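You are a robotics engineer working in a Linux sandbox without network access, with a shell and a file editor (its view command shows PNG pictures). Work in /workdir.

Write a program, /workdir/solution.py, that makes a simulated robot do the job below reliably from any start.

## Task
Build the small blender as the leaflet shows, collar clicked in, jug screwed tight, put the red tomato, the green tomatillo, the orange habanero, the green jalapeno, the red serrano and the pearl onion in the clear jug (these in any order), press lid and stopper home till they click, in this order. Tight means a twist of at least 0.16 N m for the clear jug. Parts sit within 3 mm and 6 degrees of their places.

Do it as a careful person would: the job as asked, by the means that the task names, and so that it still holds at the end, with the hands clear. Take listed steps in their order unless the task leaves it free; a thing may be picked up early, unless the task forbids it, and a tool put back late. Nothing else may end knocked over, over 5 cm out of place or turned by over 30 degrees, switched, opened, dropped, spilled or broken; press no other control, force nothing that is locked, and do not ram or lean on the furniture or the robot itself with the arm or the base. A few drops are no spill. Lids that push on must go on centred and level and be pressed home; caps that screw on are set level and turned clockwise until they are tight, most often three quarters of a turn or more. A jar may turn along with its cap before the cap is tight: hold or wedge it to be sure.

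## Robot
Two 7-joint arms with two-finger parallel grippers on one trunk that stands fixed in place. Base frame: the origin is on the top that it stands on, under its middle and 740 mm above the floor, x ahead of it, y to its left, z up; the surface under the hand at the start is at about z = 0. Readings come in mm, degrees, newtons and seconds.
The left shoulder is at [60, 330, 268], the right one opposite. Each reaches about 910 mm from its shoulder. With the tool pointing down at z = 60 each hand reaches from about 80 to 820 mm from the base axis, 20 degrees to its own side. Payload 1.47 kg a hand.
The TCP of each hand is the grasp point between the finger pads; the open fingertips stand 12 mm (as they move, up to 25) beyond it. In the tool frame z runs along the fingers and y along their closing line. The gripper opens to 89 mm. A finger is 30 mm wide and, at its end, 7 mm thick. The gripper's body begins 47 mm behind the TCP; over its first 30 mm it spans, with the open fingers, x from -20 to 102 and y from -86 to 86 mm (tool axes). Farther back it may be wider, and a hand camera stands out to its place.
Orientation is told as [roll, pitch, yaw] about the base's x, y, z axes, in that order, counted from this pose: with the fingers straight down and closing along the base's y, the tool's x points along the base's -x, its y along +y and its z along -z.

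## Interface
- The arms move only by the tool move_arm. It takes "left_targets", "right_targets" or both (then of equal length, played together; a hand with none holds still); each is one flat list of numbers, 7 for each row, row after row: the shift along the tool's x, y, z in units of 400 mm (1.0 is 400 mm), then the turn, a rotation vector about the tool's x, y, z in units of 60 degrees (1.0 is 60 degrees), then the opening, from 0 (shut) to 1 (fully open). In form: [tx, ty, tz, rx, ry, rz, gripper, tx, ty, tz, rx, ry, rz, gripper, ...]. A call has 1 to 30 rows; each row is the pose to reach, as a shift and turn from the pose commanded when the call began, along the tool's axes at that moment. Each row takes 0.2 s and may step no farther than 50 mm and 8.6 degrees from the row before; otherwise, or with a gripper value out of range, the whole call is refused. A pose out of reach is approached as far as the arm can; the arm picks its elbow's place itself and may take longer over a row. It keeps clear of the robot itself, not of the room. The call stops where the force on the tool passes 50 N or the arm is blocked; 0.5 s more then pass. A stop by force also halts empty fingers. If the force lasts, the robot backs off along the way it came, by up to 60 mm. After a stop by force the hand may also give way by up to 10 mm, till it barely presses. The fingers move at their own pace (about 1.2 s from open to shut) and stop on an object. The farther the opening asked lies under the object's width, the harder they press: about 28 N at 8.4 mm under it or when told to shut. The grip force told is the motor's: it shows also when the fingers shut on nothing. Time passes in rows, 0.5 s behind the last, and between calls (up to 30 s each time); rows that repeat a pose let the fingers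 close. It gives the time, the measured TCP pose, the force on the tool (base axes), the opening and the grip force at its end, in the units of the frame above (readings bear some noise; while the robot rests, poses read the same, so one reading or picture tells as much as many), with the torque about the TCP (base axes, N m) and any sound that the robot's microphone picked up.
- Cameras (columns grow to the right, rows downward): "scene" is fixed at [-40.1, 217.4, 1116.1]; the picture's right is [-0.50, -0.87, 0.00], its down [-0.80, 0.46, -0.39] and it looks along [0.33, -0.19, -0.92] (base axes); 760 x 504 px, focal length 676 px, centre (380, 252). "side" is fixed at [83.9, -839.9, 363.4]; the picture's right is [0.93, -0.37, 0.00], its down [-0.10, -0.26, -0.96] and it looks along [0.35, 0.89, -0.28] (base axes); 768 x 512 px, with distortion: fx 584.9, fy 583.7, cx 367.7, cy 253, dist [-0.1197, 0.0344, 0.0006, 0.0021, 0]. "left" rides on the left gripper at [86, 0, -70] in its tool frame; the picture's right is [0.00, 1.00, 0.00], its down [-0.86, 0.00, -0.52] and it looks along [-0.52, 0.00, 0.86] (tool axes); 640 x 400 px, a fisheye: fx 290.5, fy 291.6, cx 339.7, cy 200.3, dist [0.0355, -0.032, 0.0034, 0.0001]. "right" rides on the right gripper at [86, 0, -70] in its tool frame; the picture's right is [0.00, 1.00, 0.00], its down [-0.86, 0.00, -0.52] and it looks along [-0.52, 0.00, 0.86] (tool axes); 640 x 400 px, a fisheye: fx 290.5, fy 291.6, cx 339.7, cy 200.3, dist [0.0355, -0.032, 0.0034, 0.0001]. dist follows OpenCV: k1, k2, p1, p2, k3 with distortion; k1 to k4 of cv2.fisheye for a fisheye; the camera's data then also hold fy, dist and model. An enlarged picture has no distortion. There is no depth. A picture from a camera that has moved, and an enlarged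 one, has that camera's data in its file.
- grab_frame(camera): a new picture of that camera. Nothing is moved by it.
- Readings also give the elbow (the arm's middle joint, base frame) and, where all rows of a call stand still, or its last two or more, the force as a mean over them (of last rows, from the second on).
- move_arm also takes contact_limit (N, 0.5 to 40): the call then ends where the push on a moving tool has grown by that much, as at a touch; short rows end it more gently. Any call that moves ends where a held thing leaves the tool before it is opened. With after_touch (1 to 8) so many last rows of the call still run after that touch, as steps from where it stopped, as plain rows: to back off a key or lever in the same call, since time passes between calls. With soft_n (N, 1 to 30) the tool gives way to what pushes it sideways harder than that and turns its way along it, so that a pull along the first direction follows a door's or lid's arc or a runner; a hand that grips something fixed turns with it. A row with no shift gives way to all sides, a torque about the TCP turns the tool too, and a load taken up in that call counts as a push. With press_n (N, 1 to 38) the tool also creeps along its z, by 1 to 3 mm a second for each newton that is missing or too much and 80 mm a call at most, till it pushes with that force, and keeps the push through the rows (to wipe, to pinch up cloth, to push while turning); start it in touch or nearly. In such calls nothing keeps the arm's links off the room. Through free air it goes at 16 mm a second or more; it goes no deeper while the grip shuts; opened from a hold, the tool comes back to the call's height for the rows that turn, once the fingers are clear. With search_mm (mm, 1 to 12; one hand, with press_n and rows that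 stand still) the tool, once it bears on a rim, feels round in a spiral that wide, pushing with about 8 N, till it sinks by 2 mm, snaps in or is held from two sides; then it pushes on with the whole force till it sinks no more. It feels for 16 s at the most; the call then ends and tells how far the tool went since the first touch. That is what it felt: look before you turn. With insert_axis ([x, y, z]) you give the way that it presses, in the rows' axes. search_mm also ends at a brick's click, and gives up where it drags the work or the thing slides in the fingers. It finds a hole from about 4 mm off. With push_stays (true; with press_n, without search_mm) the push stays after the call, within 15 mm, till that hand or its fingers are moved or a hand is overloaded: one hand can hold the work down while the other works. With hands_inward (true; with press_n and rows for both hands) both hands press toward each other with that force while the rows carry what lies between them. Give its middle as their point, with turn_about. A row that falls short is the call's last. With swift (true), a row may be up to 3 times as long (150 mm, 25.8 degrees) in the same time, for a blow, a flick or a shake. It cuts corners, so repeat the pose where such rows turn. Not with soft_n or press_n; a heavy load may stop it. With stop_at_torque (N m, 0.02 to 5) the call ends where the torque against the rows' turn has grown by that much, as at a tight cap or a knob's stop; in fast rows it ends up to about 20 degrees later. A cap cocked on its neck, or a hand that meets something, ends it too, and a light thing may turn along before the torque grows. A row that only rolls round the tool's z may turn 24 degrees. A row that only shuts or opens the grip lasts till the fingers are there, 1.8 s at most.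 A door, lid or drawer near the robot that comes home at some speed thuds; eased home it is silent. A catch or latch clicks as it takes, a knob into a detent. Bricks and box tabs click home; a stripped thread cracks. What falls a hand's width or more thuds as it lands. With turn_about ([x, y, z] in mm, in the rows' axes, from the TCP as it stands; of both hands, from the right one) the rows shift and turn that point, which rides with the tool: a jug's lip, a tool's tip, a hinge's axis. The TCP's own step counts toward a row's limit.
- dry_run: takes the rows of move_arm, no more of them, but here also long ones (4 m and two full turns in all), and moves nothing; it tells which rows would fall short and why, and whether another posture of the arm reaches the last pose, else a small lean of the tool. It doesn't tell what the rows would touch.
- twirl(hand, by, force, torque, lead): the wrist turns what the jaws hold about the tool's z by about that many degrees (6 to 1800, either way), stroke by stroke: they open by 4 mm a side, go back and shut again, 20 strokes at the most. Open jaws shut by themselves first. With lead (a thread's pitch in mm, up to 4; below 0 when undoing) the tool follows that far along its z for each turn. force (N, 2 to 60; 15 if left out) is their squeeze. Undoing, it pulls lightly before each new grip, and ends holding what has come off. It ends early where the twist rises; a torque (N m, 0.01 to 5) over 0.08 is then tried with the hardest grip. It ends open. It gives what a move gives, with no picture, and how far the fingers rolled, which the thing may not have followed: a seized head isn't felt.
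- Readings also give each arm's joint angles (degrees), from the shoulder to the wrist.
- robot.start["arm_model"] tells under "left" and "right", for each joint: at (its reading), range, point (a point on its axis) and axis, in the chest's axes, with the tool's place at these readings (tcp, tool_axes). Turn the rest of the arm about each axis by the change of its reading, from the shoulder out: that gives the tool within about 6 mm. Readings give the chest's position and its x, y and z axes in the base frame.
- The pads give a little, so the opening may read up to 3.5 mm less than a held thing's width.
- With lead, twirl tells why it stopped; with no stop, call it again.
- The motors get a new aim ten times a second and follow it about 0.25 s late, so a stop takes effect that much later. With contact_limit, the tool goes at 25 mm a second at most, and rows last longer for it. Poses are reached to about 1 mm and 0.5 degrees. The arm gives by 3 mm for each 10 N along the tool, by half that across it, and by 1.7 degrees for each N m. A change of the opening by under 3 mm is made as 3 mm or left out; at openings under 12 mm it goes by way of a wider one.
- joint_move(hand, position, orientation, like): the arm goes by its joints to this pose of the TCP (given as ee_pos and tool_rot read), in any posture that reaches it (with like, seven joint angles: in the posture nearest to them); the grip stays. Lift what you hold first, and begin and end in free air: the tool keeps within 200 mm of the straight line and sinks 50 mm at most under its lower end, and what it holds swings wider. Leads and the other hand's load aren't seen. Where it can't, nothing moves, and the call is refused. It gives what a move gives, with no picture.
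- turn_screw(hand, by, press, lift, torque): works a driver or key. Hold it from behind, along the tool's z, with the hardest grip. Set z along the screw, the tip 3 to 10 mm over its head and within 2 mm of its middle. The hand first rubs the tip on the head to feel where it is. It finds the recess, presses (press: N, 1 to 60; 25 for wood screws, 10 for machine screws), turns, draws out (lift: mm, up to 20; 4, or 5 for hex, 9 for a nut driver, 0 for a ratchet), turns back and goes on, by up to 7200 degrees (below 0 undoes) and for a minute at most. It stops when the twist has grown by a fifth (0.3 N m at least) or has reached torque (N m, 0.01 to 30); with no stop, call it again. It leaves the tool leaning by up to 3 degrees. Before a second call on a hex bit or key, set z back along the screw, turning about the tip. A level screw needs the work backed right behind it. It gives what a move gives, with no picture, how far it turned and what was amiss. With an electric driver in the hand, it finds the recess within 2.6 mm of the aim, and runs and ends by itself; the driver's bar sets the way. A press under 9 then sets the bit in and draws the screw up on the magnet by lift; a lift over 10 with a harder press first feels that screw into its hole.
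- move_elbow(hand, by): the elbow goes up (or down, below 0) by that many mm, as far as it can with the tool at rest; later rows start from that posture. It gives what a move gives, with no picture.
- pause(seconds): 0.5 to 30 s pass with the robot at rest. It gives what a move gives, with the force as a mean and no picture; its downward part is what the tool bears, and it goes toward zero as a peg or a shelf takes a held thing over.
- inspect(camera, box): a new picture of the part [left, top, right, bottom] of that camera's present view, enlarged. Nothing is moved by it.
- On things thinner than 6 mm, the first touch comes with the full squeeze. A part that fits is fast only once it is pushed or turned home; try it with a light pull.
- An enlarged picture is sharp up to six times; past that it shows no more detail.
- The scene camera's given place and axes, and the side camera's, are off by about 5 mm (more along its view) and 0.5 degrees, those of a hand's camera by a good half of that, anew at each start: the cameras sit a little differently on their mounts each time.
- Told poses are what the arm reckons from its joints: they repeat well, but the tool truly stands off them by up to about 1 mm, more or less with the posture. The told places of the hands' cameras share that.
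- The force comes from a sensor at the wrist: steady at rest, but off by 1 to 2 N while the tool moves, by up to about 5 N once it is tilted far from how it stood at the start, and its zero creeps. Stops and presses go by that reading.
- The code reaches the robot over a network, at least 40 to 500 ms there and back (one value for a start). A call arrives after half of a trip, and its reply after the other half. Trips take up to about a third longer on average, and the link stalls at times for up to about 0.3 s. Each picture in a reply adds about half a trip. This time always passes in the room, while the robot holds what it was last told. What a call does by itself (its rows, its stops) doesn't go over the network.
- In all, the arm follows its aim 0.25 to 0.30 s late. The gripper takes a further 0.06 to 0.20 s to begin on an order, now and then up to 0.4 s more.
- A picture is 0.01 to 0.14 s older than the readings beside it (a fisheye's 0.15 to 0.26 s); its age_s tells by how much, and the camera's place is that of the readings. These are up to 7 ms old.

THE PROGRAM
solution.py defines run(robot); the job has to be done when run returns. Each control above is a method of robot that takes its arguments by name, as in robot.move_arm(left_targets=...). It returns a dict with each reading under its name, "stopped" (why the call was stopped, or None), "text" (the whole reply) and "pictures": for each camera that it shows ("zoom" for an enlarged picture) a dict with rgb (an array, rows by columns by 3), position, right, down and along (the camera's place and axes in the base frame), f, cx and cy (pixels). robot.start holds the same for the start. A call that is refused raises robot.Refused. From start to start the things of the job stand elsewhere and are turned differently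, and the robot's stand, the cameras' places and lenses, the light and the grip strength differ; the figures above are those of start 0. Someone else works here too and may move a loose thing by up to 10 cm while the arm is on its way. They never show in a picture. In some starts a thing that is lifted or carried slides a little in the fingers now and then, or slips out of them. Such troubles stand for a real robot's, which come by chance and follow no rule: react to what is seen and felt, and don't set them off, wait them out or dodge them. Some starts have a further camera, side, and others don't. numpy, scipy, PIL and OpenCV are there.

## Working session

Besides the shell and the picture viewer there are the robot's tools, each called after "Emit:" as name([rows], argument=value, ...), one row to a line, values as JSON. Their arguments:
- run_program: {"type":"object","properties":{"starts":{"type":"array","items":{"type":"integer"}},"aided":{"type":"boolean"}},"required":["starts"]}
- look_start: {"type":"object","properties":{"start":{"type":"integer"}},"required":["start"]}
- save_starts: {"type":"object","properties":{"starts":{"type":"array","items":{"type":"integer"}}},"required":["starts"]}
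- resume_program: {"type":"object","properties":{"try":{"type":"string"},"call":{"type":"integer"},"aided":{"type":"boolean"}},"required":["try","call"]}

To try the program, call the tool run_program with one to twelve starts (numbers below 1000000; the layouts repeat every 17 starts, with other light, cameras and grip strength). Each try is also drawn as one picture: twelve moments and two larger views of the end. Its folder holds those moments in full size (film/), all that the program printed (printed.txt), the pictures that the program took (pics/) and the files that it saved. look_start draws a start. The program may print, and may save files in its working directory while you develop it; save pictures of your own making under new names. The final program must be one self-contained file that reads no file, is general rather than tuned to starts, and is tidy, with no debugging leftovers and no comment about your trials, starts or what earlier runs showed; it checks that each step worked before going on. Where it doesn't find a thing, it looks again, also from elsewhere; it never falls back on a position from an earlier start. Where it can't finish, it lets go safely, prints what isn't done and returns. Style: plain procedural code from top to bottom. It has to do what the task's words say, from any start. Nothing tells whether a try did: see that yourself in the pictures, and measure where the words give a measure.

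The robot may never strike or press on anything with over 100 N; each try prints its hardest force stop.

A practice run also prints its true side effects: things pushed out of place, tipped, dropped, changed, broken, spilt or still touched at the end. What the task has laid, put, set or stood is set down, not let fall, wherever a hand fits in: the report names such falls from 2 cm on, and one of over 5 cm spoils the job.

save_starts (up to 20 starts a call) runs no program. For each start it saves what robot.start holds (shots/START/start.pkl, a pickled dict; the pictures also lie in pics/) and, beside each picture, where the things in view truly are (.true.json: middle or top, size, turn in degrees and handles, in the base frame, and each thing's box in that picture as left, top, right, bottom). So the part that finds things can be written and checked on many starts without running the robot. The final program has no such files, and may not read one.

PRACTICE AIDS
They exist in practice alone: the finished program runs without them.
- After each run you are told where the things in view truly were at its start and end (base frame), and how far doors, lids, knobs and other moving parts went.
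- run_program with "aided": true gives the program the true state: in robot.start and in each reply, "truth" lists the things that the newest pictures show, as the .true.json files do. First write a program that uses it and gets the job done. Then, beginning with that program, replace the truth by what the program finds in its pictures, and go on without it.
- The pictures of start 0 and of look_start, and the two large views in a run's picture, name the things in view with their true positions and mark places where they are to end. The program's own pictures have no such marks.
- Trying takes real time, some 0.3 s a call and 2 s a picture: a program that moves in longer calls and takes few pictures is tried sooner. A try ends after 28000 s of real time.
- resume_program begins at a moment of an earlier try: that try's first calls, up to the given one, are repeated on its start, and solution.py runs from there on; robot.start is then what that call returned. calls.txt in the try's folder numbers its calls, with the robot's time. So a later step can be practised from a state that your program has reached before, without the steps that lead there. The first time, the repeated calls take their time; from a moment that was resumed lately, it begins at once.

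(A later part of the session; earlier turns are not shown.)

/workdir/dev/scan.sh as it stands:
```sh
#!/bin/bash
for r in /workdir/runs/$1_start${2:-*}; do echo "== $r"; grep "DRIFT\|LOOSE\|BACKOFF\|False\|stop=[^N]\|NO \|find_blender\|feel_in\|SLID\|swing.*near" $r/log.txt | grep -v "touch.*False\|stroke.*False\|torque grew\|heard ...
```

Emit:
run_program(starts=[172,206,216,217,218,219,220,221,222,223,226,229], aided=true)

```text
start 172: the program ran to its end; ended at 1353 s after 901 calls; force stops 0; side effects: none; picture: runs/056_start172/film.png
truly, at the start (base frame, mm): teal motor unit middle [319.0, -125.0, 52.0], turned -70.0 degrees; steel rotor middle [382.0, 153.0, 27.0], turned -86.0 degrees; red gasket middle [224.0, 132.0, 18.0], turned -90.0 degrees; black jug collar middle [417.0, 61.0, 18.0], turned 84.0 degrees; clear jug middle [230.0, 275.0, 43.0], turned 90.0 degrees; red tomato middle [203.0, -608.0, 26.0], turned -146.0 degrees; mini jug top [187.0, 254.0, 50.0], turned 90.0 degrees; green tomatillo middle [275.0, -615.0, 23.0], turned -146.0 degrees; orange habanero middle [210.0, -538.0, 23.0], turned -146.0 degrees; green jalapeno middle [217.0, -458.0, 16.0], turned -88.0 degrees; red serrano middle [289.0, -464.0, 14.0], turned -107.0 degrees; pearl onion middle [281.0, -545.0, 24.0], turned 174.0 degrees; teal jug lid middle [388.0, -590.0, 22.0], turned -6.0 degrees; black lid stopper middle [382.0, -459.0, 20.0], turned -6.0 degrees; blender leaflet middle [566.0, -129.0, 133.0], turned -91.0 degrees; red peg middle [10.0, -965.0, 8.0], turned -6.0 degrees
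truly, at the end (base frame, mm): teal motor unit middle [286.0, -88.0, 52.0], turned -73.0 degrees; steel rotor middle [289.0, -86.0, 105.0], turned -120.0 degrees; red gasket middle [290.0, -86.0, 102.0], turned -172.0 degrees; black jug collar middle [289.0, -86.0, 102.0], turned 108.0 degrees; clear jug middle [273.0, -71.0, 179.0], turned 137.0 degrees; red tomato middle [283.0, -76.0, 139.0], turned -43.0 degrees; mini jug top [289.0, -86.0, 136.0], turned 137.0 degrees; green tomatillo middle [299.0, -107.0, 146.0], turned 25.0 degrees; orange habanero middle [309.0, -70.0, 159.0], turned -37.0 degrees; green jalapeno middle [270.0, -108.0, 147.0], turned -126.0 degrees; red serrano middle [259.0, -97.0, 153.0], turned -85.0 degrees; pearl onion middle [285.0, -89.0, 173.0], turned -85.0 degrees; teal jug lid middle [289.0, -86.0, 260.0], turned 89.0 degrees; black lid stopper middle [289.0, -86.0, 276.0], turned 58.0 degrees; grey prep board middle [320.0, -523.0, 4.0], turned -6.0 degrees; striped tortilla cloth middle [280.0, 408.0, 18.0], its own corners [[386.0, 372.0, 4.0], [335.0, 452.0, 7.0], [232.0, 381.0, 8.0], [318.0, 404.0, 22.0]], 19% lying open
truly, parts that move: window handle turns from 0 (shut) to 90 (open) degrees: 0 at the start, 0 to 0 on the way, 0 at the end
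The blender is built, filled and closed.

start 206: the program ran to its end; ended at 1317 s after 752 calls; force stops 0; side effects: none; picture: runs/056_start206/film.png
truly, at the start (base frame, mm): teal motor unit middle [319.0, -125.0, 52.0], turned -70.0 degrees; steel rotor middle [382.0, 153.0, 27.0], turned -86.0 degrees; red gasket middle [224.0, 132.0, 18.0], turned -90.0 degrees; black jug collar middle [417.0, 61.0, 18.0], turned 84.0 degrees; clear jug middle [230.0, 275.0, 43.0], turned 90.0 degrees; red tomato middle [204.0, -608.0, 26.0], turned -146.0 degrees; mini jug top [187.0, 254.0, 50.0], turned 90.0 degrees; green tomatillo middle [275.0, -615.0, 23.0], turned -146.0 degrees; orange habanero middle [210.0, -538.0, 23.0], turned -146.0 degrees; green jalapeno middle [217.0, -458.0, 16.0], turned -88.0 degrees; red serrano middle [289.0, -464.0, 14.0], turned -107.0 degrees; pearl onion middle [281.0, -545.0, 24.0], turned 174.0 degrees; teal jug lid middle [389.0, -590.0, 22.0], turned -6.0 degrees; black lid stopper middle [382.0, -459.0, 20.0], turned -6.0 degrees; blender leaflet middle [566.0, -129.0, 133.0], turned -91.0 degrees; red peg middle [10.0, -965.0, 8.0], turned -6.0 degrees
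truly, at the end (base frame, mm): teal motor unit middle [318.0, -128.0, 52.0], turned -74.0 degrees; steel rotor middle [323.0, -127.0, 105.0], turned -130.0 degrees; red gasket middle [323.0, -126.0, 101.0], turned 109.0 degrees; black jug collar middle [322.0, -127.0, 102.0], turned 106.0 degrees; clear jug middle [316.0, -106.0, 179.0], turned 106.0 degrees; red tomato middle [335.0, -127.0, 141.0], turned -63.0 degrees; mini jug top [322.0, -127.0, 136.0], turned 106.0 degrees; green tomatillo middle [299.0, -131.0, 149.0], turned -37.0 degrees; orange habanero middle [314.0, -106.0, 160.0], turned -8.0 degrees; green jalapeno middle [319.0, -127.0, 170.0], turned 44.0 degrees; red serrano middle [350.0, -137.0, 162.0], turned 72.0 degrees; pearl onion middle [323.0, -155.0, 162.0], turned -63.0 degrees; teal jug lid middle [322.0, -127.0, 260.0], turned 74.0 degrees; black lid stopper middle [322.0, -127.0, 276.0], turned 43.0 degrees; grey prep board middle [320.0, -523.0, 4.0], turned -6.0 degrees; striped tortilla cloth middle [280.0, 408.0, 18.0], its own corners [[386.0, 372.0, 4.0], [334.0, 452.0, 7.0], [232.0, 381.0, 8.0], [317.0, 404.0, 22.0]], 19% lying open
truly, parts that move: window handle turns from 0 (shut) to 90 (open) degrees: 0 at the start, 0 to 0 on the way, 0 at the end
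The blender is built, filled and closed.

start 216: the program ran to its end; ended at 1037 s after 770 calls; force stops 0; side effects: none; picture: runs/056_start216/film.png
truly, at the start (base frame, mm): teal motor unit middle [399.0, 74.0, 52.0], turned -54.0 degrees; steel rotor middle [248.0, 439.0, 27.0], turned 28.0 degrees; red gasket middle [274.0, 331.0, 18.0], turned -87.0 degrees; black jug collar middle [236.0, 241.0, 18.0], turned 31.0 degrees; clear jug middle [510.0, 398.0, 41.0], turned 15.0 degrees; red tomato middle [445.0, -402.0, 26.0], turned -36.0 degrees; mini jug top [478.0, 435.0, 50.0], turned 15.0 degrees; green tomatillo middle [427.0, -332.0, 23.0], turned -36.0 degrees; orange habanero middle [377.0, -419.0, 23.0], turned -36.0 degrees; green jalapeno middle [300.0, -440.0, 16.0], turned 22.0 degrees; red serrano middle [281.0, -370.0, 14.0], turned 3.0 degrees; pearl onion middle [360.0, -351.0, 24.0], turned -76.0 degrees; teal jug lid middle [366.0, -234.0, 22.0], turned 104.0 degrees; black lid stopper middle [244.0, -284.0, 20.0], turned 104.0 degrees; blender leaflet middle [624.0, 63.0, 133.0], turned -89.0 degrees; yellow prep board middle [355.0, 350.0, 10.0], turned -87.0 degrees
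truly, at the end (base frame, mm): teal motor unit middle [399.0, 75.0, 52.0], turned -56.0 degrees; steel rotor middle [402.0, 79.0, 105.0], turned -43.0 degrees; red gasket middle [402.0, 77.0, 102.0], turned -153.0 degrees; black jug collar middle [403.0, 77.0, 102.0], turned 124.0 degrees; clear jug middle [390.0, 95.0, 179.0], turned 125.0 degrees; red tomato middle [414.0, 71.0, 139.0], turned 37.0 degrees; mini jug top [402.0, 77.0, 136.0], turned 125.0 degrees; green tomatillo middle [388.0, 93.0, 148.0], turned 38.0 degrees; orange habanero middle [416.0, 99.0, 157.0], turned -25.0 degrees; green jalapeno middle [407.0, 79.0, 167.0], turned -15.0 degrees; red serrano middle [423.0, 55.0, 157.0], turned 42.0 degrees; pearl onion middle [383.0, 60.0, 159.0], turned -6.0 degrees; teal jug lid middle [402.0, 77.0, 260.0], turned 156.0 degrees; black lid stopper middle [402.0, 77.0, 276.0], turned 99.0 degrees; striped tortilla cloth middle [330.0, 608.0, 18.0], its own corners [[436.0, 572.0, 4.0], [384.0, 652.0, 7.0], [282.0, 581.0, 8.0], [367.0, 604.0, 22.0]], 19% lying open; yellow prep board middle [355.0, 350.0, 10.0], turned -87.0 degrees
truly, parts that move: window handle turns from 0 (shut) to 90 (open) degrees: 0 at the start, 0 to 0 on the way, 0 at the end
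The blender is built, filled and closed.

start 217: the program ran to its end; ended at 1061 s after 802 calls; force stops 0; side effects: none; picture: runs/056_start217/film.png
truly, at the start (base frame, mm): teal motor unit middle [325.0, 36.0, 52.0], turned 104.0 degrees; steel rotor middle [478.0, 192.0, 27.0], turned -121.0 degrees; red gasket middle [288.0, 280.0, 18.0], turned -90.0 degrees; black jug collar middle [309.0, 410.0, 18.0], turned -37.0 degrees; clear jug middle [477.0, 414.0, 44.0], turned 129.0 degrees; red tomato middle [172.0, -241.0, 26.0], turned 151.0 degrees; mini jug top [457.0, 370.0, 50.0], turned 129.0 degrees; green tomatillo middle [198.0, -308.0, 23.0], turned 151.0 degrees; orange habanero middle [237.0, -216.0, 23.0], turned 151.0 degrees; green jalapeno middle [311.0, -186.0, 16.0], turned -151.0 degrees; red serrano middle [338.0, -252.0, 14.0], turned -170.0 degrees; pearl onion middle [263.0, -281.0, 24.0], turned 111.0 degrees; teal jug lid middle [271.0, -398.0, 22.0], turned -69.0 degrees; black lid stopper middle [385.0, -333.0, 20.0], turned -69.0 degrees; blender leaflet middle [625.0, 30.0, 133.0], turned -90.0 degrees; yellow prep board middle [370.0, 295.0, 10.0], turned -90.0 degrees
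truly, at the end (base frame, mm): teal motor unit middle [325.0, 37.0, 52.0], turned 102.0 degrees; steel rotor middle [322.0, 36.0, 105.0], turned 144.0 degrees; red gasket middle [322.0, 35.0, 102.0], turned -139.0 degrees; black jug collar middle [322.0, 36.0, 102.0], turned -78.0 degrees; clear jug middle [309.0, 18.0, 179.0], turned -124.0 degrees; red tomato middle [323.0, 23.0, 140.0], turned 149.0 degrees; mini jug top [322.0, 36.0, 136.0], turned -124.0 degrees; green tomatillo middle [313.0, 57.0, 148.0], turned -126.0 degrees; orange habanero middle [344.0, 48.0, 154.0], turned 92.0 degrees; green jalapeno middle [325.0, 38.0, 168.0], turned -104.0 degrees; red serrano middle [309.0, 48.0, 174.0], turned -64.0 degrees; pearl onion middle [294.0, 32.0, 163.0], turned 174.0 degrees; teal jug lid middle [321.0, 36.0, 260.0], turned 49.0 degrees; black lid stopper middle [321.0, 36.0, 276.0], turned -25.0 degrees; striped tortilla cloth middle [330.0, 558.0, 18.0], its own corners [[436.0, 522.0, 4.0], [385.0, 602.0, 7.0], [282.0, 531.0, 8.0], [368.0, 554.0, 22.0]], 19% lying open
truly, parts that move: window sash turns from 0 (shut) to 80 (open) degrees: 0 at the start, 0 to 0 on the way, 0 at the end
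The blender is built, filled and closed.

start 218: the program ran to its end; ended at 1113 s after 779 calls; force stops 0; side effects: none; picture: runs/056_start218/film.png
truly, at the start (base frame, mm): teal motor unit middle [413.0, 60.0, 52.0], turned -78.0 degrees; steel rotor middle [366.0, 248.0, 28.0], turned -94.0 degrees; red gasket middle [289.0, 325.0, 18.0], turned -94.0 degrees; black jug collar middle [208.0, 241.0, 14.0], turned -144.0 degrees; clear jug middle [476.0, 392.0, 44.0], turned -66.0 degrees; red tomato middle [355.0, -380.0, 26.0], turned -75.0 degrees; mini jug top [507.0, 429.0, 50.0], turned -66.0 degrees; green tomatillo middle [385.0, -315.0, 23.0], turned -75.0 degrees; orange habanero middle [292.0, -351.0, 23.0], turned -75.0 degrees; green jalapeno middle [218.0, -318.0, 16.0], turned -17.0 degrees; red serrano middle [247.0, -253.0, 14.0], turned -36.0 degrees; pearl onion middle [321.0, -287.0, 24.0], turned -115.0 degrees; teal jug lid middle [399.0, -200.0, 22.0], turned 65.0 degrees; black lid stopper middle [272.0, -163.0, 20.0], turned 65.0 degrees; blender leaflet middle [625.0, 80.0, 133.0], turned -90.0 degrees; grey prep board middle [313.0, -242.0, 4.0], turned 65.0 degrees
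truly, at the end (base frame, mm): teal motor unit middle [412.0, 62.0, 52.0], turned -81.0 degrees; steel rotor middle [416.0, 63.0, 105.0], turned -144.0 degrees; red gasket middle [416.0, 62.0, 102.0], turned -142.0 degrees; black jug collar middle [416.0, 62.0, 102.0], turned -79.0 degrees; clear jug middle [412.0, 84.0, 179.0], turned 100.0 degrees; red tomato middle [405.0, 69.0, 140.0], turned -71.0 degrees; mini jug top [416.0, 62.0, 136.0], turned 100.0 degrees; green tomatillo middle [436.0, 52.0, 147.0], turned -13.0 degrees; orange habanero middle [432.0, 81.0, 156.0], turned -41.0 degrees; green jalapeno middle [409.0, 78.0, 166.0], turned -38.0 degrees; red serrano middle [428.0, 51.0, 172.0], turned -31.0 degrees; pearl onion middle [407.0, 38.0, 162.0], turned -145.0 degrees; teal jug lid middle [416.0, 62.0, 260.0], turned 94.0 degrees; black lid stopper middle [416.0, 62.0, 276.0], turned 91.0 degrees; striped tortilla cloth middle [330.0, 608.0, 18.0], its own corners [[436.0, 572.0, 4.0], [385.0, 652.0, 7.0], [282.0, 581.0, 8.0], [368.0, 604.0, 22.0]], 19% lying open; yellow prep board middle [372.0, 334.0, 10.0], turned -94.0 degrees
truly, parts that move: window sash turns from 0 (shut) to 80 (open) degrees: 0 at the start, 0 to 0 on the way, 0 at the end
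The blender is built, filled and closed.

start 219: the program ran to its end; ended at 1280 s after 818 calls; force stops 0; side effects: none; picture: runs/056_start219/film.png
truly, at the start (base frame, mm): teal motor unit middle [387.0, 184.0, 52.0], turned -179.0 degrees; steel rotor middle [242.0, 513.0, 27.0], turned 164.0 degrees; red gasket middle [288.0, 430.0, 18.0], turned -90.0 degrees; black jug collar middle [253.0, 343.0, 18.0], turned 9.0 degrees; clear jug middle [411.0, 392.0, 45.0], turned -92.0 degrees; red tomato middle [153.0, -132.0, 26.0], turned -168.0 degrees; mini jug top [455.0, 412.0, 50.0], turned -92.0 degrees; green tomatillo middle [217.0, -165.0, 23.0], turned -168.0 degrees; orange habanero middle [185.0, -70.0, 23.0], turned -168.0 degrees; green jalapeno middle [221.0, 2.0, 16.0], turned -109.0 degrees; red serrano middle [286.0, -30.0, 14.0], turned -129.0 degrees; pearl onion middle [248.0, -102.0, 24.0], turned 152.0 degrees; teal jug lid middle [332.0, -184.0, 22.0], turned -28.0 degrees; black lid stopper middle [374.0, -59.0, 20.0], turned -28.0 degrees; grey prep board middle [293.0, -96.0, 4.0], turned -28.0 degrees; blender leaflet middle [617.0, 205.0, 133.0], turned -89.0 degrees
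truly, at the end (base frame, mm): teal motor unit middle [386.0, 184.0, 52.0], turned 177.0 degrees; steel rotor middle [386.0, 180.0, 105.0], turned 70.0 degrees; red gasket middle [386.0, 182.0, 102.0], turned 180.0 degrees; black jug collar middle [386.0, 181.0, 102.0], turned -4.0 degrees; clear jug middle [366.0, 171.0, 179.0], turned -154.0 degrees; red tomato middle [398.0, 176.0, 140.0], turned -141.0 degrees; mini jug top [386.0, 181.0, 136.0], turned -154.0 degrees; green tomatillo middle [367.0, 192.0, 145.0], turned -116.0 degrees; orange habanero middle [408.0, 165.0, 178.0], turned -132.0 degrees; green jalapeno middle [364.0, 189.0, 182.0], turned -18.0 degrees; red serrano middle [408.0, 200.0, 145.0], turned 172.0 degrees; pearl onion middle [385.0, 184.0, 173.0], turned -175.0 degrees; teal jug lid middle [386.0, 181.0, 260.0], turned 3.0 degrees; black lid stopper middle [386.0, 181.0, 276.0], turned 18.0 degrees; yellow prep board middle [370.0, 445.0, 10.0], turned -90.0 degrees; striped tortilla cloth middle [330.0, 708.0, 18.0], its own corners [[436.0, 672.0, 4.0], [384.0, 752.0, 7.0], [282.0, 681.0, 8.0], [367.0, 704.0, 22.0]], 19% lying open
truly, parts that move: window sash turns from 0 (shut) to 80 (open) degrees: 0 at the start, 0 to 0 on the way, 0 at the end
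The blender is built, filled and closed.

start 220: the program ran to its end; ended at 1153 s after 879 calls; force stops 0; side effects: none; picture: runs/056_start220/film.png
truly, at the start (base frame, mm): teal motor unit middle [290.0, -216.0, 52.0], turned -160.0 degrees; steel rotor middle [454.0, -45.0, 27.0], turned -24.0 degrees; red gasket middle [288.0, 30.0, 18.0], turned -90.0 degrees; black jug collar middle [204.0, 12.0, 14.0], turned 177.0 degrees; clear jug middle [438.0, 185.0, 44.0], turned 8.0 degrees; red tomato middle [204.0, -438.0, 26.0], turned 115.0 degrees; mini jug top [410.0, 225.0, 50.0], turned 8.0 degrees; green tomatillo middle [185.0, -507.0, 23.0], turned 115.0 degrees; orange habanero middle [271.0, -456.0, 23.0], turned 115.0 degrees; green jalapeno middle [349.0, -476.0, 16.0], turned 173.0 degrees; red serrano middle [331.0, -545.0, 14.0], turned 154.0 degrees; pearl onion middle [253.0, -524.0, 24.0], turned 75.0 degrees; teal jug lid middle [191.0, -623.0, 22.0], turned -105.0 degrees; black lid stopper middle [321.0, -638.0, 20.0], turned -105.0 degrees; yellow prep board middle [370.0, 45.0, 10.0], turned -90.0 degrees; blender leaflet middle [620.0, -258.0, 133.0], turned -88.0 degrees
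truly, at the end (base frame, mm): teal motor unit middle [282.0, -217.0, 52.0], turned -168.0 degrees; steel rotor middle [282.0, -221.0, 105.0], turned -26.0 degrees; red gasket middle [284.0, -220.0, 101.0], turned -59.0 degrees; black jug collar middle [283.0, -220.0, 102.0], turned -167.0 degrees; clear jug middle [291.0, -200.0, 179.0], turned 69.0 degrees; red tomato middle [295.0, -224.0, 140.0], turned -165.0 degrees; mini jug top [283.0, -220.0, 136.0], turned 69.0 degrees; green tomatillo middle [263.0, -212.0, 145.0], turned -106.0 degrees; orange habanero middle [306.0, -208.0, 168.0], turned 92.0 degrees; green jalapeno middle [267.0, -218.0, 172.0], turned -170.0 degrees; red serrano middle [296.0, -249.0, 160.0], turned -149.0 degrees; pearl onion middle [270.0, -243.0, 161.0], turned 153.0 degrees; teal jug lid middle [283.0, -220.0, 260.0], turned -57.0 degrees; black lid stopper middle [283.0, -220.0, 276.0], turned 18.0 degrees; grey prep board middle [270.0, -568.0, 4.0], turned -105.0 degrees; striped tortilla cloth middle [330.0, 308.0, 18.0], its own corners [[436.0, 272.0, 4.0], [384.0, 352.0, 7.0], [282.0, 281.0, 8.0], [367.0, 304.0, 22.0]], 19% lying open
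The blender is built, filled and closed.

start 221: the program ran to its end; ended at 1103 s after 803 calls; force stops 0; side effects: none; picture: runs/056_start221/film.png
truly, at the start (base frame, mm): teal motor unit middle [314.0, 85.0, 52.0], turned -72.0 degrees; steel rotor middle [447.0, 267.0, 27.0], turned 71.0 degrees; red gasket middle [288.0, 330.0, 18.0], turned -90.0 degrees; black jug collar middle [202.0, 312.0, 14.0], turned 176.0 degrees; clear jug middle [426.0, 470.0, 44.0], turned 42.0 degrees; red tomato middle [246.0, -355.0, 26.0], turned -122.0 degrees; mini jug top [381.0, 487.0, 50.0], turned 42.0 degrees; green tomatillo middle [314.0, -333.0, 23.0], turned -122.0 degrees; orange habanero middle [225.0, -289.0, 23.0], turned -123.0 degrees; green jalapeno middle [199.0, -212.0, 16.0], turned -64.0 degrees; red serrano middle [267.0, -189.0, 14.0], turned -83.0 degrees; pearl onion middle [292.0, -267.0, 24.0], turned -162.0 degrees; teal jug lid middle [409.0, -266.0, 22.0], turned 18.0 degrees; black lid stopper middle [350.0, -148.0, 20.0], turned 18.0 degrees; yellow prep board middle [370.0, 345.0, 10.0], turned -90.0 degrees; blender leaflet middle [620.0, 103.0, 133.0], turned -88.0 degrees
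truly, at the end (base frame, mm): teal motor unit middle [312.0, 85.0, 52.0], turned -76.0 degrees; steel rotor middle [315.0, 87.0, 105.0], turned 54.0 degrees; red gasket middle [316.0, 85.0, 102.0], turned -142.0 degrees; black jug collar middle [315.0, 86.0, 102.0], turned 105.0 degrees; clear jug middle [300.0, 102.0, 179.0], turned 134.0 degrees; red tomato middle [328.0, 86.0, 140.0], turned -78.0 degrees; mini jug top [315.0, 86.0, 136.0], turned 134.0 degrees; green tomatillo middle [294.0, 94.0, 148.0], turned -92.0 degrees; orange habanero middle [312.0, 91.0, 172.0], turned -150.0 degrees; green jalapeno middle [341.0, 69.0, 160.0], turned -118.0 degrees; red serrano middle [330.0, 81.0, 168.0], turned -107.0 degrees; pearl onion middle [302.0, 62.0, 153.0], turned -145.0 degrees; teal jug lid middle [315.0, 86.0, 260.0], turned 29.0 degrees; black lid stopper middle [315.0, 86.0, 276.0], turned 51.0 degrees; striped tortilla cloth middle [330.0, 608.0, 18.0], its own corners [[436.0, 572.0, 4.0], [384.0, 652.0, 7.0], [282.0, 581.0, 8.0], [367.0, 604.0, 22.0]], 19% lying open; yellow prep board middle [370.0, 345.0, 10.0], turned -90.0 degrees
truly, parts that move: window handle turns from 0 (shut) to 90 (open) degrees: 0 at the start, 0 to 0 on the way, 0 at the end
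The blender is built, filled and closed.

start 222: the program ran to its end; ended at 1074 s after 756 calls; force stops 0; side effects: none; picture: runs/056_start222/film.png
truly, at the start (base frame, mm): teal motor unit middle [402.0, -176.0, 52.0], turned 10.0 degrees; steel rotor middle [468.0, 58.0, 27.0], turned 179.0 degrees; red gasket middle [295.0, 72.0, 18.0], turned -89.0 degrees; black jug collar middle [203.0, 32.0, 10.0], turned -56.0 degrees; clear jug middle [456.0, 194.0, 44.0], turned -78.0 degrees; red tomato middle [264.0, -424.0, 26.0], turned 103.0 degrees; mini jug top [494.0, 225.0, 50.0], turned -78.0 degrees; green tomatillo middle [232.0, -488.0, 23.0], turned 103.0 degrees; orange habanero middle [326.0, -455.0, 23.0], turned 103.0 degrees; green jalapeno middle [399.0, -491.0, 16.0], turned 161.0 degrees; red serrano middle [368.0, -555.0, 14.0], turned 142.0 degrees; pearl onion middle [295.0, -519.0, 24.0], turned 63.0 degrees; teal jug lid middle [214.0, -603.0, 22.0], turned -117.0 degrees; black lid stopper middle [339.0, -644.0, 20.0], turned -117.0 degrees; yellow prep board middle [376.0, 88.0, 10.0], turned -89.0 degrees; blender leaflet middle [630.0, -158.0, 133.0], turned -90.0 degrees
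truly, at the end (base frame, mm): teal motor unit middle [401.0, -178.0, 52.0], turned 8.0 degrees; steel rotor middle [401.0, -173.0, 105.0], turned 157.0 degrees; red gasket middle [400.0, -175.0, 102.0], turned -178.0 degrees; black jug collar middle [401.0, -174.0, 102.0], turned -174.0 degrees; clear jug middle [392.0, -154.0, 179.0], turned 113.0 degrees; red tomato middle [404.0, -186.0, 140.0], turned -153.0 degrees; mini jug top [401.0, -174.0, 136.0], turned 113.0 degrees; green tomatillo middle [399.0, -151.0, 146.0], turned -179.0 degrees; orange habanero middle [424.0, -165.0, 158.0], turned 130.0 degrees; green jalapeno middle [396.0, -190.0, 167.0], turned -119.0 degrees; red serrano middle [390.0, -145.0, 169.0], turned -158.0 degrees; pearl onion middle [376.0, -174.0, 159.0], turned 169.0 degrees; teal jug lid middle [401.0, -174.0, 260.0], turned 11.0 degrees; black lid stopper middle [401.0, -174.0, 276.0], turned -47.0 degrees; grey prep board middle [302.0, -564.0, 4.0], turned -117.0 degrees; striped tortilla cloth middle [330.0, 358.0, 18.0], its own corners [[436.0, 322.0, 4.0], [384.0, 402.0, 7.0], [282.0, 331.0, 8.0], [367.0, 354.0, 22.0]], 19% lying open
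The blender is built, filled and closed.

start 223: the program ran to its end; ended at 1027 s after 800 calls; force stops 0; side effects: none; picture: runs/056_start223/film.png
truly, at the start (base frame, mm): teal motor unit middle [319.0, -125.0, 52.0], turned -70.0 degrees; steel rotor middle [382.0, 153.0, 27.0], turned -86.0 degrees; red gasket middle [224.0, 132.0, 18.0], turned -90.0 degrees; black jug collar middle [417.0, 61.0, 18.0], turned 84.0 degrees; clear jug middle [230.0, 275.0, 43.0], turned 90.0 degrees; red tomato middle [203.0, -608.0, 26.0], turned -146.0 degrees; mini jug top [187.0, 254.0, 50.0], turned 90.0 degrees; green tomatillo middle [275.0, -615.0, 23.0], turned -146.0 degrees; orange habanero middle [210.0, -538.0, 23.0], turned -146.0 degrees; green jalapeno middle [217.0, -458.0, 16.0], turned -88.0 degrees; red serrano middle [289.0, -464.0, 14.0], turned -107.0 degrees; pearl onion middle [281.0, -545.0, 24.0], turned 174.0 degrees; teal jug lid middle [388.0, -590.0, 22.0], turned -6.0 degrees; black lid stopper middle [382.0, -459.0, 20.0], turned -6.0 degrees; blender leaflet middle [566.0, -129.0, 133.0], turned -91.0 degrees; red peg middle [10.0, -965.0, 8.0], turned -6.0 degrees
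truly, at the end (base frame, mm): teal motor unit middle [314.0, -126.0, 52.0], turned -82.0 degrees; steel rotor middle [317.0, -126.0, 105.0], turned -106.0 degrees; red gasket middle [316.0, -125.0, 102.0], turned 165.0 degrees; black jug collar middle [317.0, -125.0, 102.0], turned 99.0 degrees; clear jug middle [303.0, -108.0, 179.0], turned 129.0 degrees; red tomato middle [325.0, -115.0, 139.0], turned -40.0 degrees; mini jug top [317.0, -125.0, 136.0], turned 129.0 degrees; green tomatillo middle [309.0, -147.0, 147.0], turned -33.0 degrees; orange habanero middle [337.0, -140.0, 157.0], turned -167.0 degrees; green jalapeno middle [322.0, -123.0, 167.0], turned 25.0 degrees; red serrano middle [323.0, -143.0, 173.0], turned 76.0 degrees; pearl onion middle [293.0, -116.0, 153.0], turned -74.0 degrees; teal jug lid middle [317.0, -125.0, 260.0], turned 150.0 degrees; black lid stopper middle [317.0, -125.0, 276.0], turned 45.0 degrees; grey prep board middle [320.0, -524.0, 4.0], turned -6.0 degrees; striped tortilla cloth middle [280.0, 408.0, 18.0], its own corners [[386.0, 372.0, 4.0], [335.0, 452.0, 7.0], [232.0, 381.0, 8.0], [318.0, 404.0, 22.0]], 19% lying open
truly, parts that move: window handle turns from 0 (shut) to 90 (open) degrees: 0 at the start, 0 to 0 on the way, 0 at the end
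The blender is built, filled and closed.

start 226: the program ran to its end; ended at 1136 s after 784 calls; force stops 0; side effects: none; picture: runs/056_start226/film.png
truly, at the start (base frame, mm): teal motor unit middle [304.0, -250.0, 52.0], turned -42.0 degrees; steel rotor middle [273.0, 5.0, 27.0], turned -134.0 degrees; red gasket middle [238.0, 80.0, 18.0], turned -90.0 degrees; black jug collar middle [405.0, 126.0, 18.0], turned -93.0 degrees; clear jug middle [330.0, 232.0, 45.0], turned -174.0 degrees; red tomato middle [369.0, -463.0, 26.0], turned 123.0 degrees; mini jug top [353.0, 191.0, 56.0], turned -174.0 degrees; green tomatillo middle [361.0, -535.0, 23.0], turned 123.0 degrees; orange habanero middle [439.0, -471.0, 23.0], turned 123.0 degrees; green jalapeno middle [519.0, -479.0, 16.0], turned -178.0 degrees; red serrano middle [512.0, -550.0, 14.0], turned 162.0 degrees; pearl onion middle [431.0, -541.0, 24.0], turned 83.0 degrees; teal jug lid middle [385.0, -649.0, 22.0], turned -97.0 degrees; black lid stopper middle [516.0, -644.0, 20.0], turned -97.0 degrees; blender leaflet middle [574.0, -159.0, 133.0], turned -90.0 degrees; grey prep board middle [453.0, -581.0, 4.0], turned -97.0 degrees
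truly, at the end (base frame, mm): teal motor unit middle [302.0, -251.0, 52.0], turned -45.0 degrees; steel rotor middle [304.0, -247.0, 105.0], turned -151.0 degrees; red gasket middle [303.0, -249.0, 102.0], turned 146.0 degrees; black jug collar middle [305.0, -248.0, 102.0], turned -45.0 degrees; clear jug middle [325.0, -241.0, 179.0], turned 20.0 degrees; red tomato middle [315.0, -241.0, 139.0], turned 168.0 degrees; mini jug top [305.0, -248.0, 136.0], turned 20.0 degrees; green tomatillo middle [287.0, -262.0, 145.0], turned 120.0 degrees; orange habanero middle [330.0, -244.0, 169.0], turned 146.0 degrees; green jalapeno middle [309.0, -277.0, 148.0], turned -118.0 degrees; red serrano middle [301.0, -254.0, 163.0], turned 140.0 degrees; pearl onion middle [286.0, -228.0, 159.0], turned 135.0 degrees; teal jug lid middle [305.0, -248.0, 260.0], turned -34.0 degrees; black lid stopper middle [305.0, -248.0, 276.0], turned -18.0 degrees; striped tortilla cloth middle [280.0, 358.0, 18.0], its own corners [[389.0, 321.0, 8.0], [335.0, 402.0, 7.0], [232.0, 331.0, 8.0], [317.0, 354.0, 22.0]], 20% lying open; grey prep board middle [453.0, -581.0, 4.0], turned -97.0 degrees
truly, parts that move: window handle turns from 0 (shut) to 90 (open) degrees: 0 at the start, 0 to 0 on the way, 0 at the end; window sash turns from 0 (shut) to 80 (open) degrees: 0 at the start, 0 to 0 on the way, 0 at the end
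The blender is built, filled and closed.

start 229: the program ran to its end; ended at 1011 s after 791 calls; force stops 0; side effects: none; picture: runs/056_start229/film.png
truly, at the start (base frame, mm): teal motor unit middle [328.0, -173.0, 52.0], turned -68.0 degrees; steel rotor middle [203.0, 158.0, 27.0], turned 20.0 degrees; red gasket middle [230.0, 78.0, 18.0], turned -89.0 degrees; black jug collar middle [232.0, 1.0, 18.0], turned -89.0 degrees; clear jug middle [430.0, 152.0, 44.0], turned 176.0 degrees; red tomato middle [268.0, -441.0, 26.0], turned 106.0 degrees; mini jug top [448.0, 107.0, 50.0], turned 176.0 degrees; green tomatillo middle [239.0, -507.0, 23.0], turned 106.0 degrees; orange habanero middle [332.0, -469.0, 23.0], turned 106.0 degrees; green jalapeno middle [406.0, -500.0, 16.0], turned 164.0 degrees; red serrano middle [379.0, -566.0, 14.0], turned 145.0 degrees; pearl onion middle [304.0, -534.0, 24.0], turned 66.0 degrees; teal jug lid middle [228.0, -622.0, 22.0], turned -114.0 degrees; black lid stopper middle [355.0, -657.0, 20.0], turned -114.0 degrees; blender leaflet middle [560.0, -163.0, 133.0], turned -89.0 degrees; yellow prep board middle [312.0, 94.0, 10.0], turned -89.0 degrees
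truly, at the end (base frame, mm): teal motor unit middle [328.0, -172.0, 52.0], turned -70.0 degrees; steel rotor middle [332.0, -169.0, 105.0], turned -21.0 degrees; red gasket middle [331.0, -172.0, 102.0], turned 166.0 degrees; black jug collar middle [332.0, -170.0, 102.0], turned -70.0 degrees; clear jug middle [352.0, -162.0, 179.0], turned 21.0 degrees; red tomato middle [336.0, -182.0, 139.0], turned -148.0 degrees; mini jug top [332.0, -170.0, 136.0], turned 21.0 degrees; green tomatillo middle [320.0, -151.0, 146.0], turned -154.0 degrees; orange habanero middle [306.0, -177.0, 154.0], turned 127.0 degrees; green jalapeno middle [345.0, -196.0, 161.0], turned -150.0 degrees; red serrano middle [325.0, -176.0, 163.0], turned -105.0 degrees; pearl onion middle [352.0, -155.0, 159.0], turned 123.0 degrees; teal jug lid middle [332.0, -170.0, 260.0], turned -1.0 degrees; black lid stopper middle [332.0, -170.0, 276.0], turned -32.0 degrees; grey prep board middle [314.0, -578.0, 4.0], turned -114.0 degrees; striped tortilla cloth middle [280.0, 358.0, 18.0], its own corners [[386.0, 322.0, 4.0], [335.0, 402.0, 7.0], [232.0, 331.0, 8.0], [318.0, 354.0, 22.0]], 19% lying open
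truly, parts that move: window handle turns from 0 (shut) to 90 (open) degrees: 0 at the start, 0 to 0 on the way, 0 at the end
The blender is built, filled and closed.
```

```bash
cd /workdir; N=14 W=150 dev/scan.sh 056
```

```text
== /workdir/runs/056_start172
 55 calibrate right: False err [ 36.11 -34.14 1.93] tilt 0.0/0 yaw 71
 231 DRIFT rotor joint_move swing left z=269 by [1. 0.2 4.6] w=12.9 f=28.2
 304 DRIFT gasket move_arm touch right z=176 by [-1.5 1.2 -0.1] w=6.1 f=26.9
 320 DRIFT gasket move_arm touch right z=146 by [ 1.5 -0.1 -1.6] w=6.1 f=26.5
 456 DRIFT jug move_arm touch left z=275 by [1.6 0.2 3.5] w=8.5 f=27.8
 505 catch_thread left: False
 505 lower jug left: False
 525 travel right: NO TRAVEL
 528 travel right: NO TRAVEL
 530 travel right: NO TRAVEL
 530 start_on : NO WAY of 84
 533 travel right: NO TRAVEL
 536 travel right: NO TRAVEL
 538 travel right: NO TRAVEL
tamps 2
== /workdir/runs/056_start206
 325 bring gasket right: False
 343 find_blender : left
 502 DRIFT jug move_arm orbit left z=254 by [6.1 0.9 2. ] w=9.2 f=27.5
 709 DRIFT tomato joint_move swing right z=400 by [1.1 0.2 1.6] w=40 f=4.1
 798 DRIFT tomatillo move_arm close_view right z=316 by [ 0.4 -0.6 1.8] w=35.1 f=4.1
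tamps 0
== /workdir/runs/056_start216
 946 take stopper left: False w=0 f=18 stopper [245, -374, 20] yaw 107 tilt 0 z [8, 32]
BACKOFF 946.5 stopper [ 243.9 -285.4 45.5] 0 18 stopper [245, -374, 20] yaw 107 tilt 0 z [8, 32]
tamps 0
== /workdir/runs/056_start217
 194 take rotor left: False w=0 f=22.3 rotor [442, 275, 27] yaw -121 tilt 0 z [8, 45]
BACKOFF 193.5 rotor [477.9 191.2 58.7] 0 22.3 rotor [442, 275, 27] yaw -121 tilt 0 z [8, 45]
tamps 1
== /workdir/runs/056_start218
 1021 sight stopper left: #71 False err [-78. 412. 0.] tilt 0.0/0
tamps 1
== /workdir/runs/056_start219
 257 feel_in rotor left: True took 13s by [ -0.6 0.5 -13.1] rotor [388, 180, 106] yaw 74 tilt 3 z [86, 126]
 422 travel right: NO TRAVEL
 437 swing right: near room 55/50/280 arm -3/-3/368
 440 swing right: near room 280/192/210 arm 370/14/14
 440 travel right: NO TRAVEL
 443 swing right: near room 210/94/145 arm 14/2/90
 449 travel right: NO TRAVEL
 1179 take stopper left: False w=0 f=20.7 stopper [364, -136, 20] yaw -27 tilt 0 z [8, 32]
BACKOFF 1178.7 stopper [373.7 -60.3 45.2] 0 20.7 stopper [364, -136, 20] yaw -27 tilt 0 z [8, 32]
tamps 1
== /workdir/runs/056_start220
 46 calibrate right: False err [44.68 50.5 -1.03] tilt 0.0/0 yaw -20
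 112 find_blender : right
 112 slide_back : SLID motor [282, -219, 52] yaw -163 tilt 0 z [0, 103]
 405 travel left: NO TRAVEL
 418 swing left: near room 182/179/280 arm 3/1/317
 431 feel_in jug right: True took 2s by [-0.4 0.7 -0.3] jug [304, -226, 187] yaw -11 tilt 1 z [111, 262]
 438 DRIFT jug move_arm orbit right z=252 by [-3.3 2.1 -0.9] w=9.6 f=27.6
 982 sight stopper right: #77 False err [-136. 16. 0.] tilt 0.0/0
 990 sight stopper left: #78 False err [-136. 16. 0.] tilt 0.0/0
 1000 sight stopper right: #79 False err [-136. 16. 0.] tilt 0.0/0
 1007 sight stopper left: #80 False err [-136. 16. 0.] tilt 0.0/0
 1010 sight stopper left: #81 False err [-136. 16. 0.] tilt 0.0/0
tamps 1
== /workdir/runs/056_start221
 936 take lid right: False w=0 f=22.2 lid [345, -254, 22] yaw 15 tilt 0 z [8, 36]
BACKOFF 935.5 lid [ 409.9 -265. 45.6] 0 22.2 lid [345, -254, 22] yaw 15 tilt 0 z [8, 36]
tamps 1
== /workdir/runs/056_start222
 980 sight stopper right: #70 False err [-124. 42. 0.] tilt 0.0/0
 988 sight stopper left: #71 False err [-124. 42. 0.] tilt 0.0/0
tamps 0
== /workdir/runs/056_start223
 405 DRIFT jug move_arm orbit left z=255 by [-1.3 -1.6 -3.6] w=8.9 f=27.8
 550 bring tomato right: False
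 561 find_blender : left
 873 take lid right: False w=0 f=21.9 lid [292, -584, 22] yaw -5 tilt 0 z [8, 36]
BACKOFF 873.1 lid [ 389.1 -591.3 45.3] 0 21.9 lid [292, -584, 22] yaw -5 tilt 0 z [8, 36]
tamps 2
== /workdir/runs/056_start226
 460 DRIFT jug move_arm orbit left z=253 by [-1.5 1.5 3.4] w=10 f=28.0
tamps 1
== /workdir/runs/056_start229
 409 swing right: near room 126/88/225 arm 35/10/310
 428 DRIFT jug move_arm touch left z=257 by [-1. -3.2 -1.7] w=8.8 f=27.6
 942 sight stopper right: #72 False err [-127. 33. 0.] tilt 0.0/0
tamps 2
```

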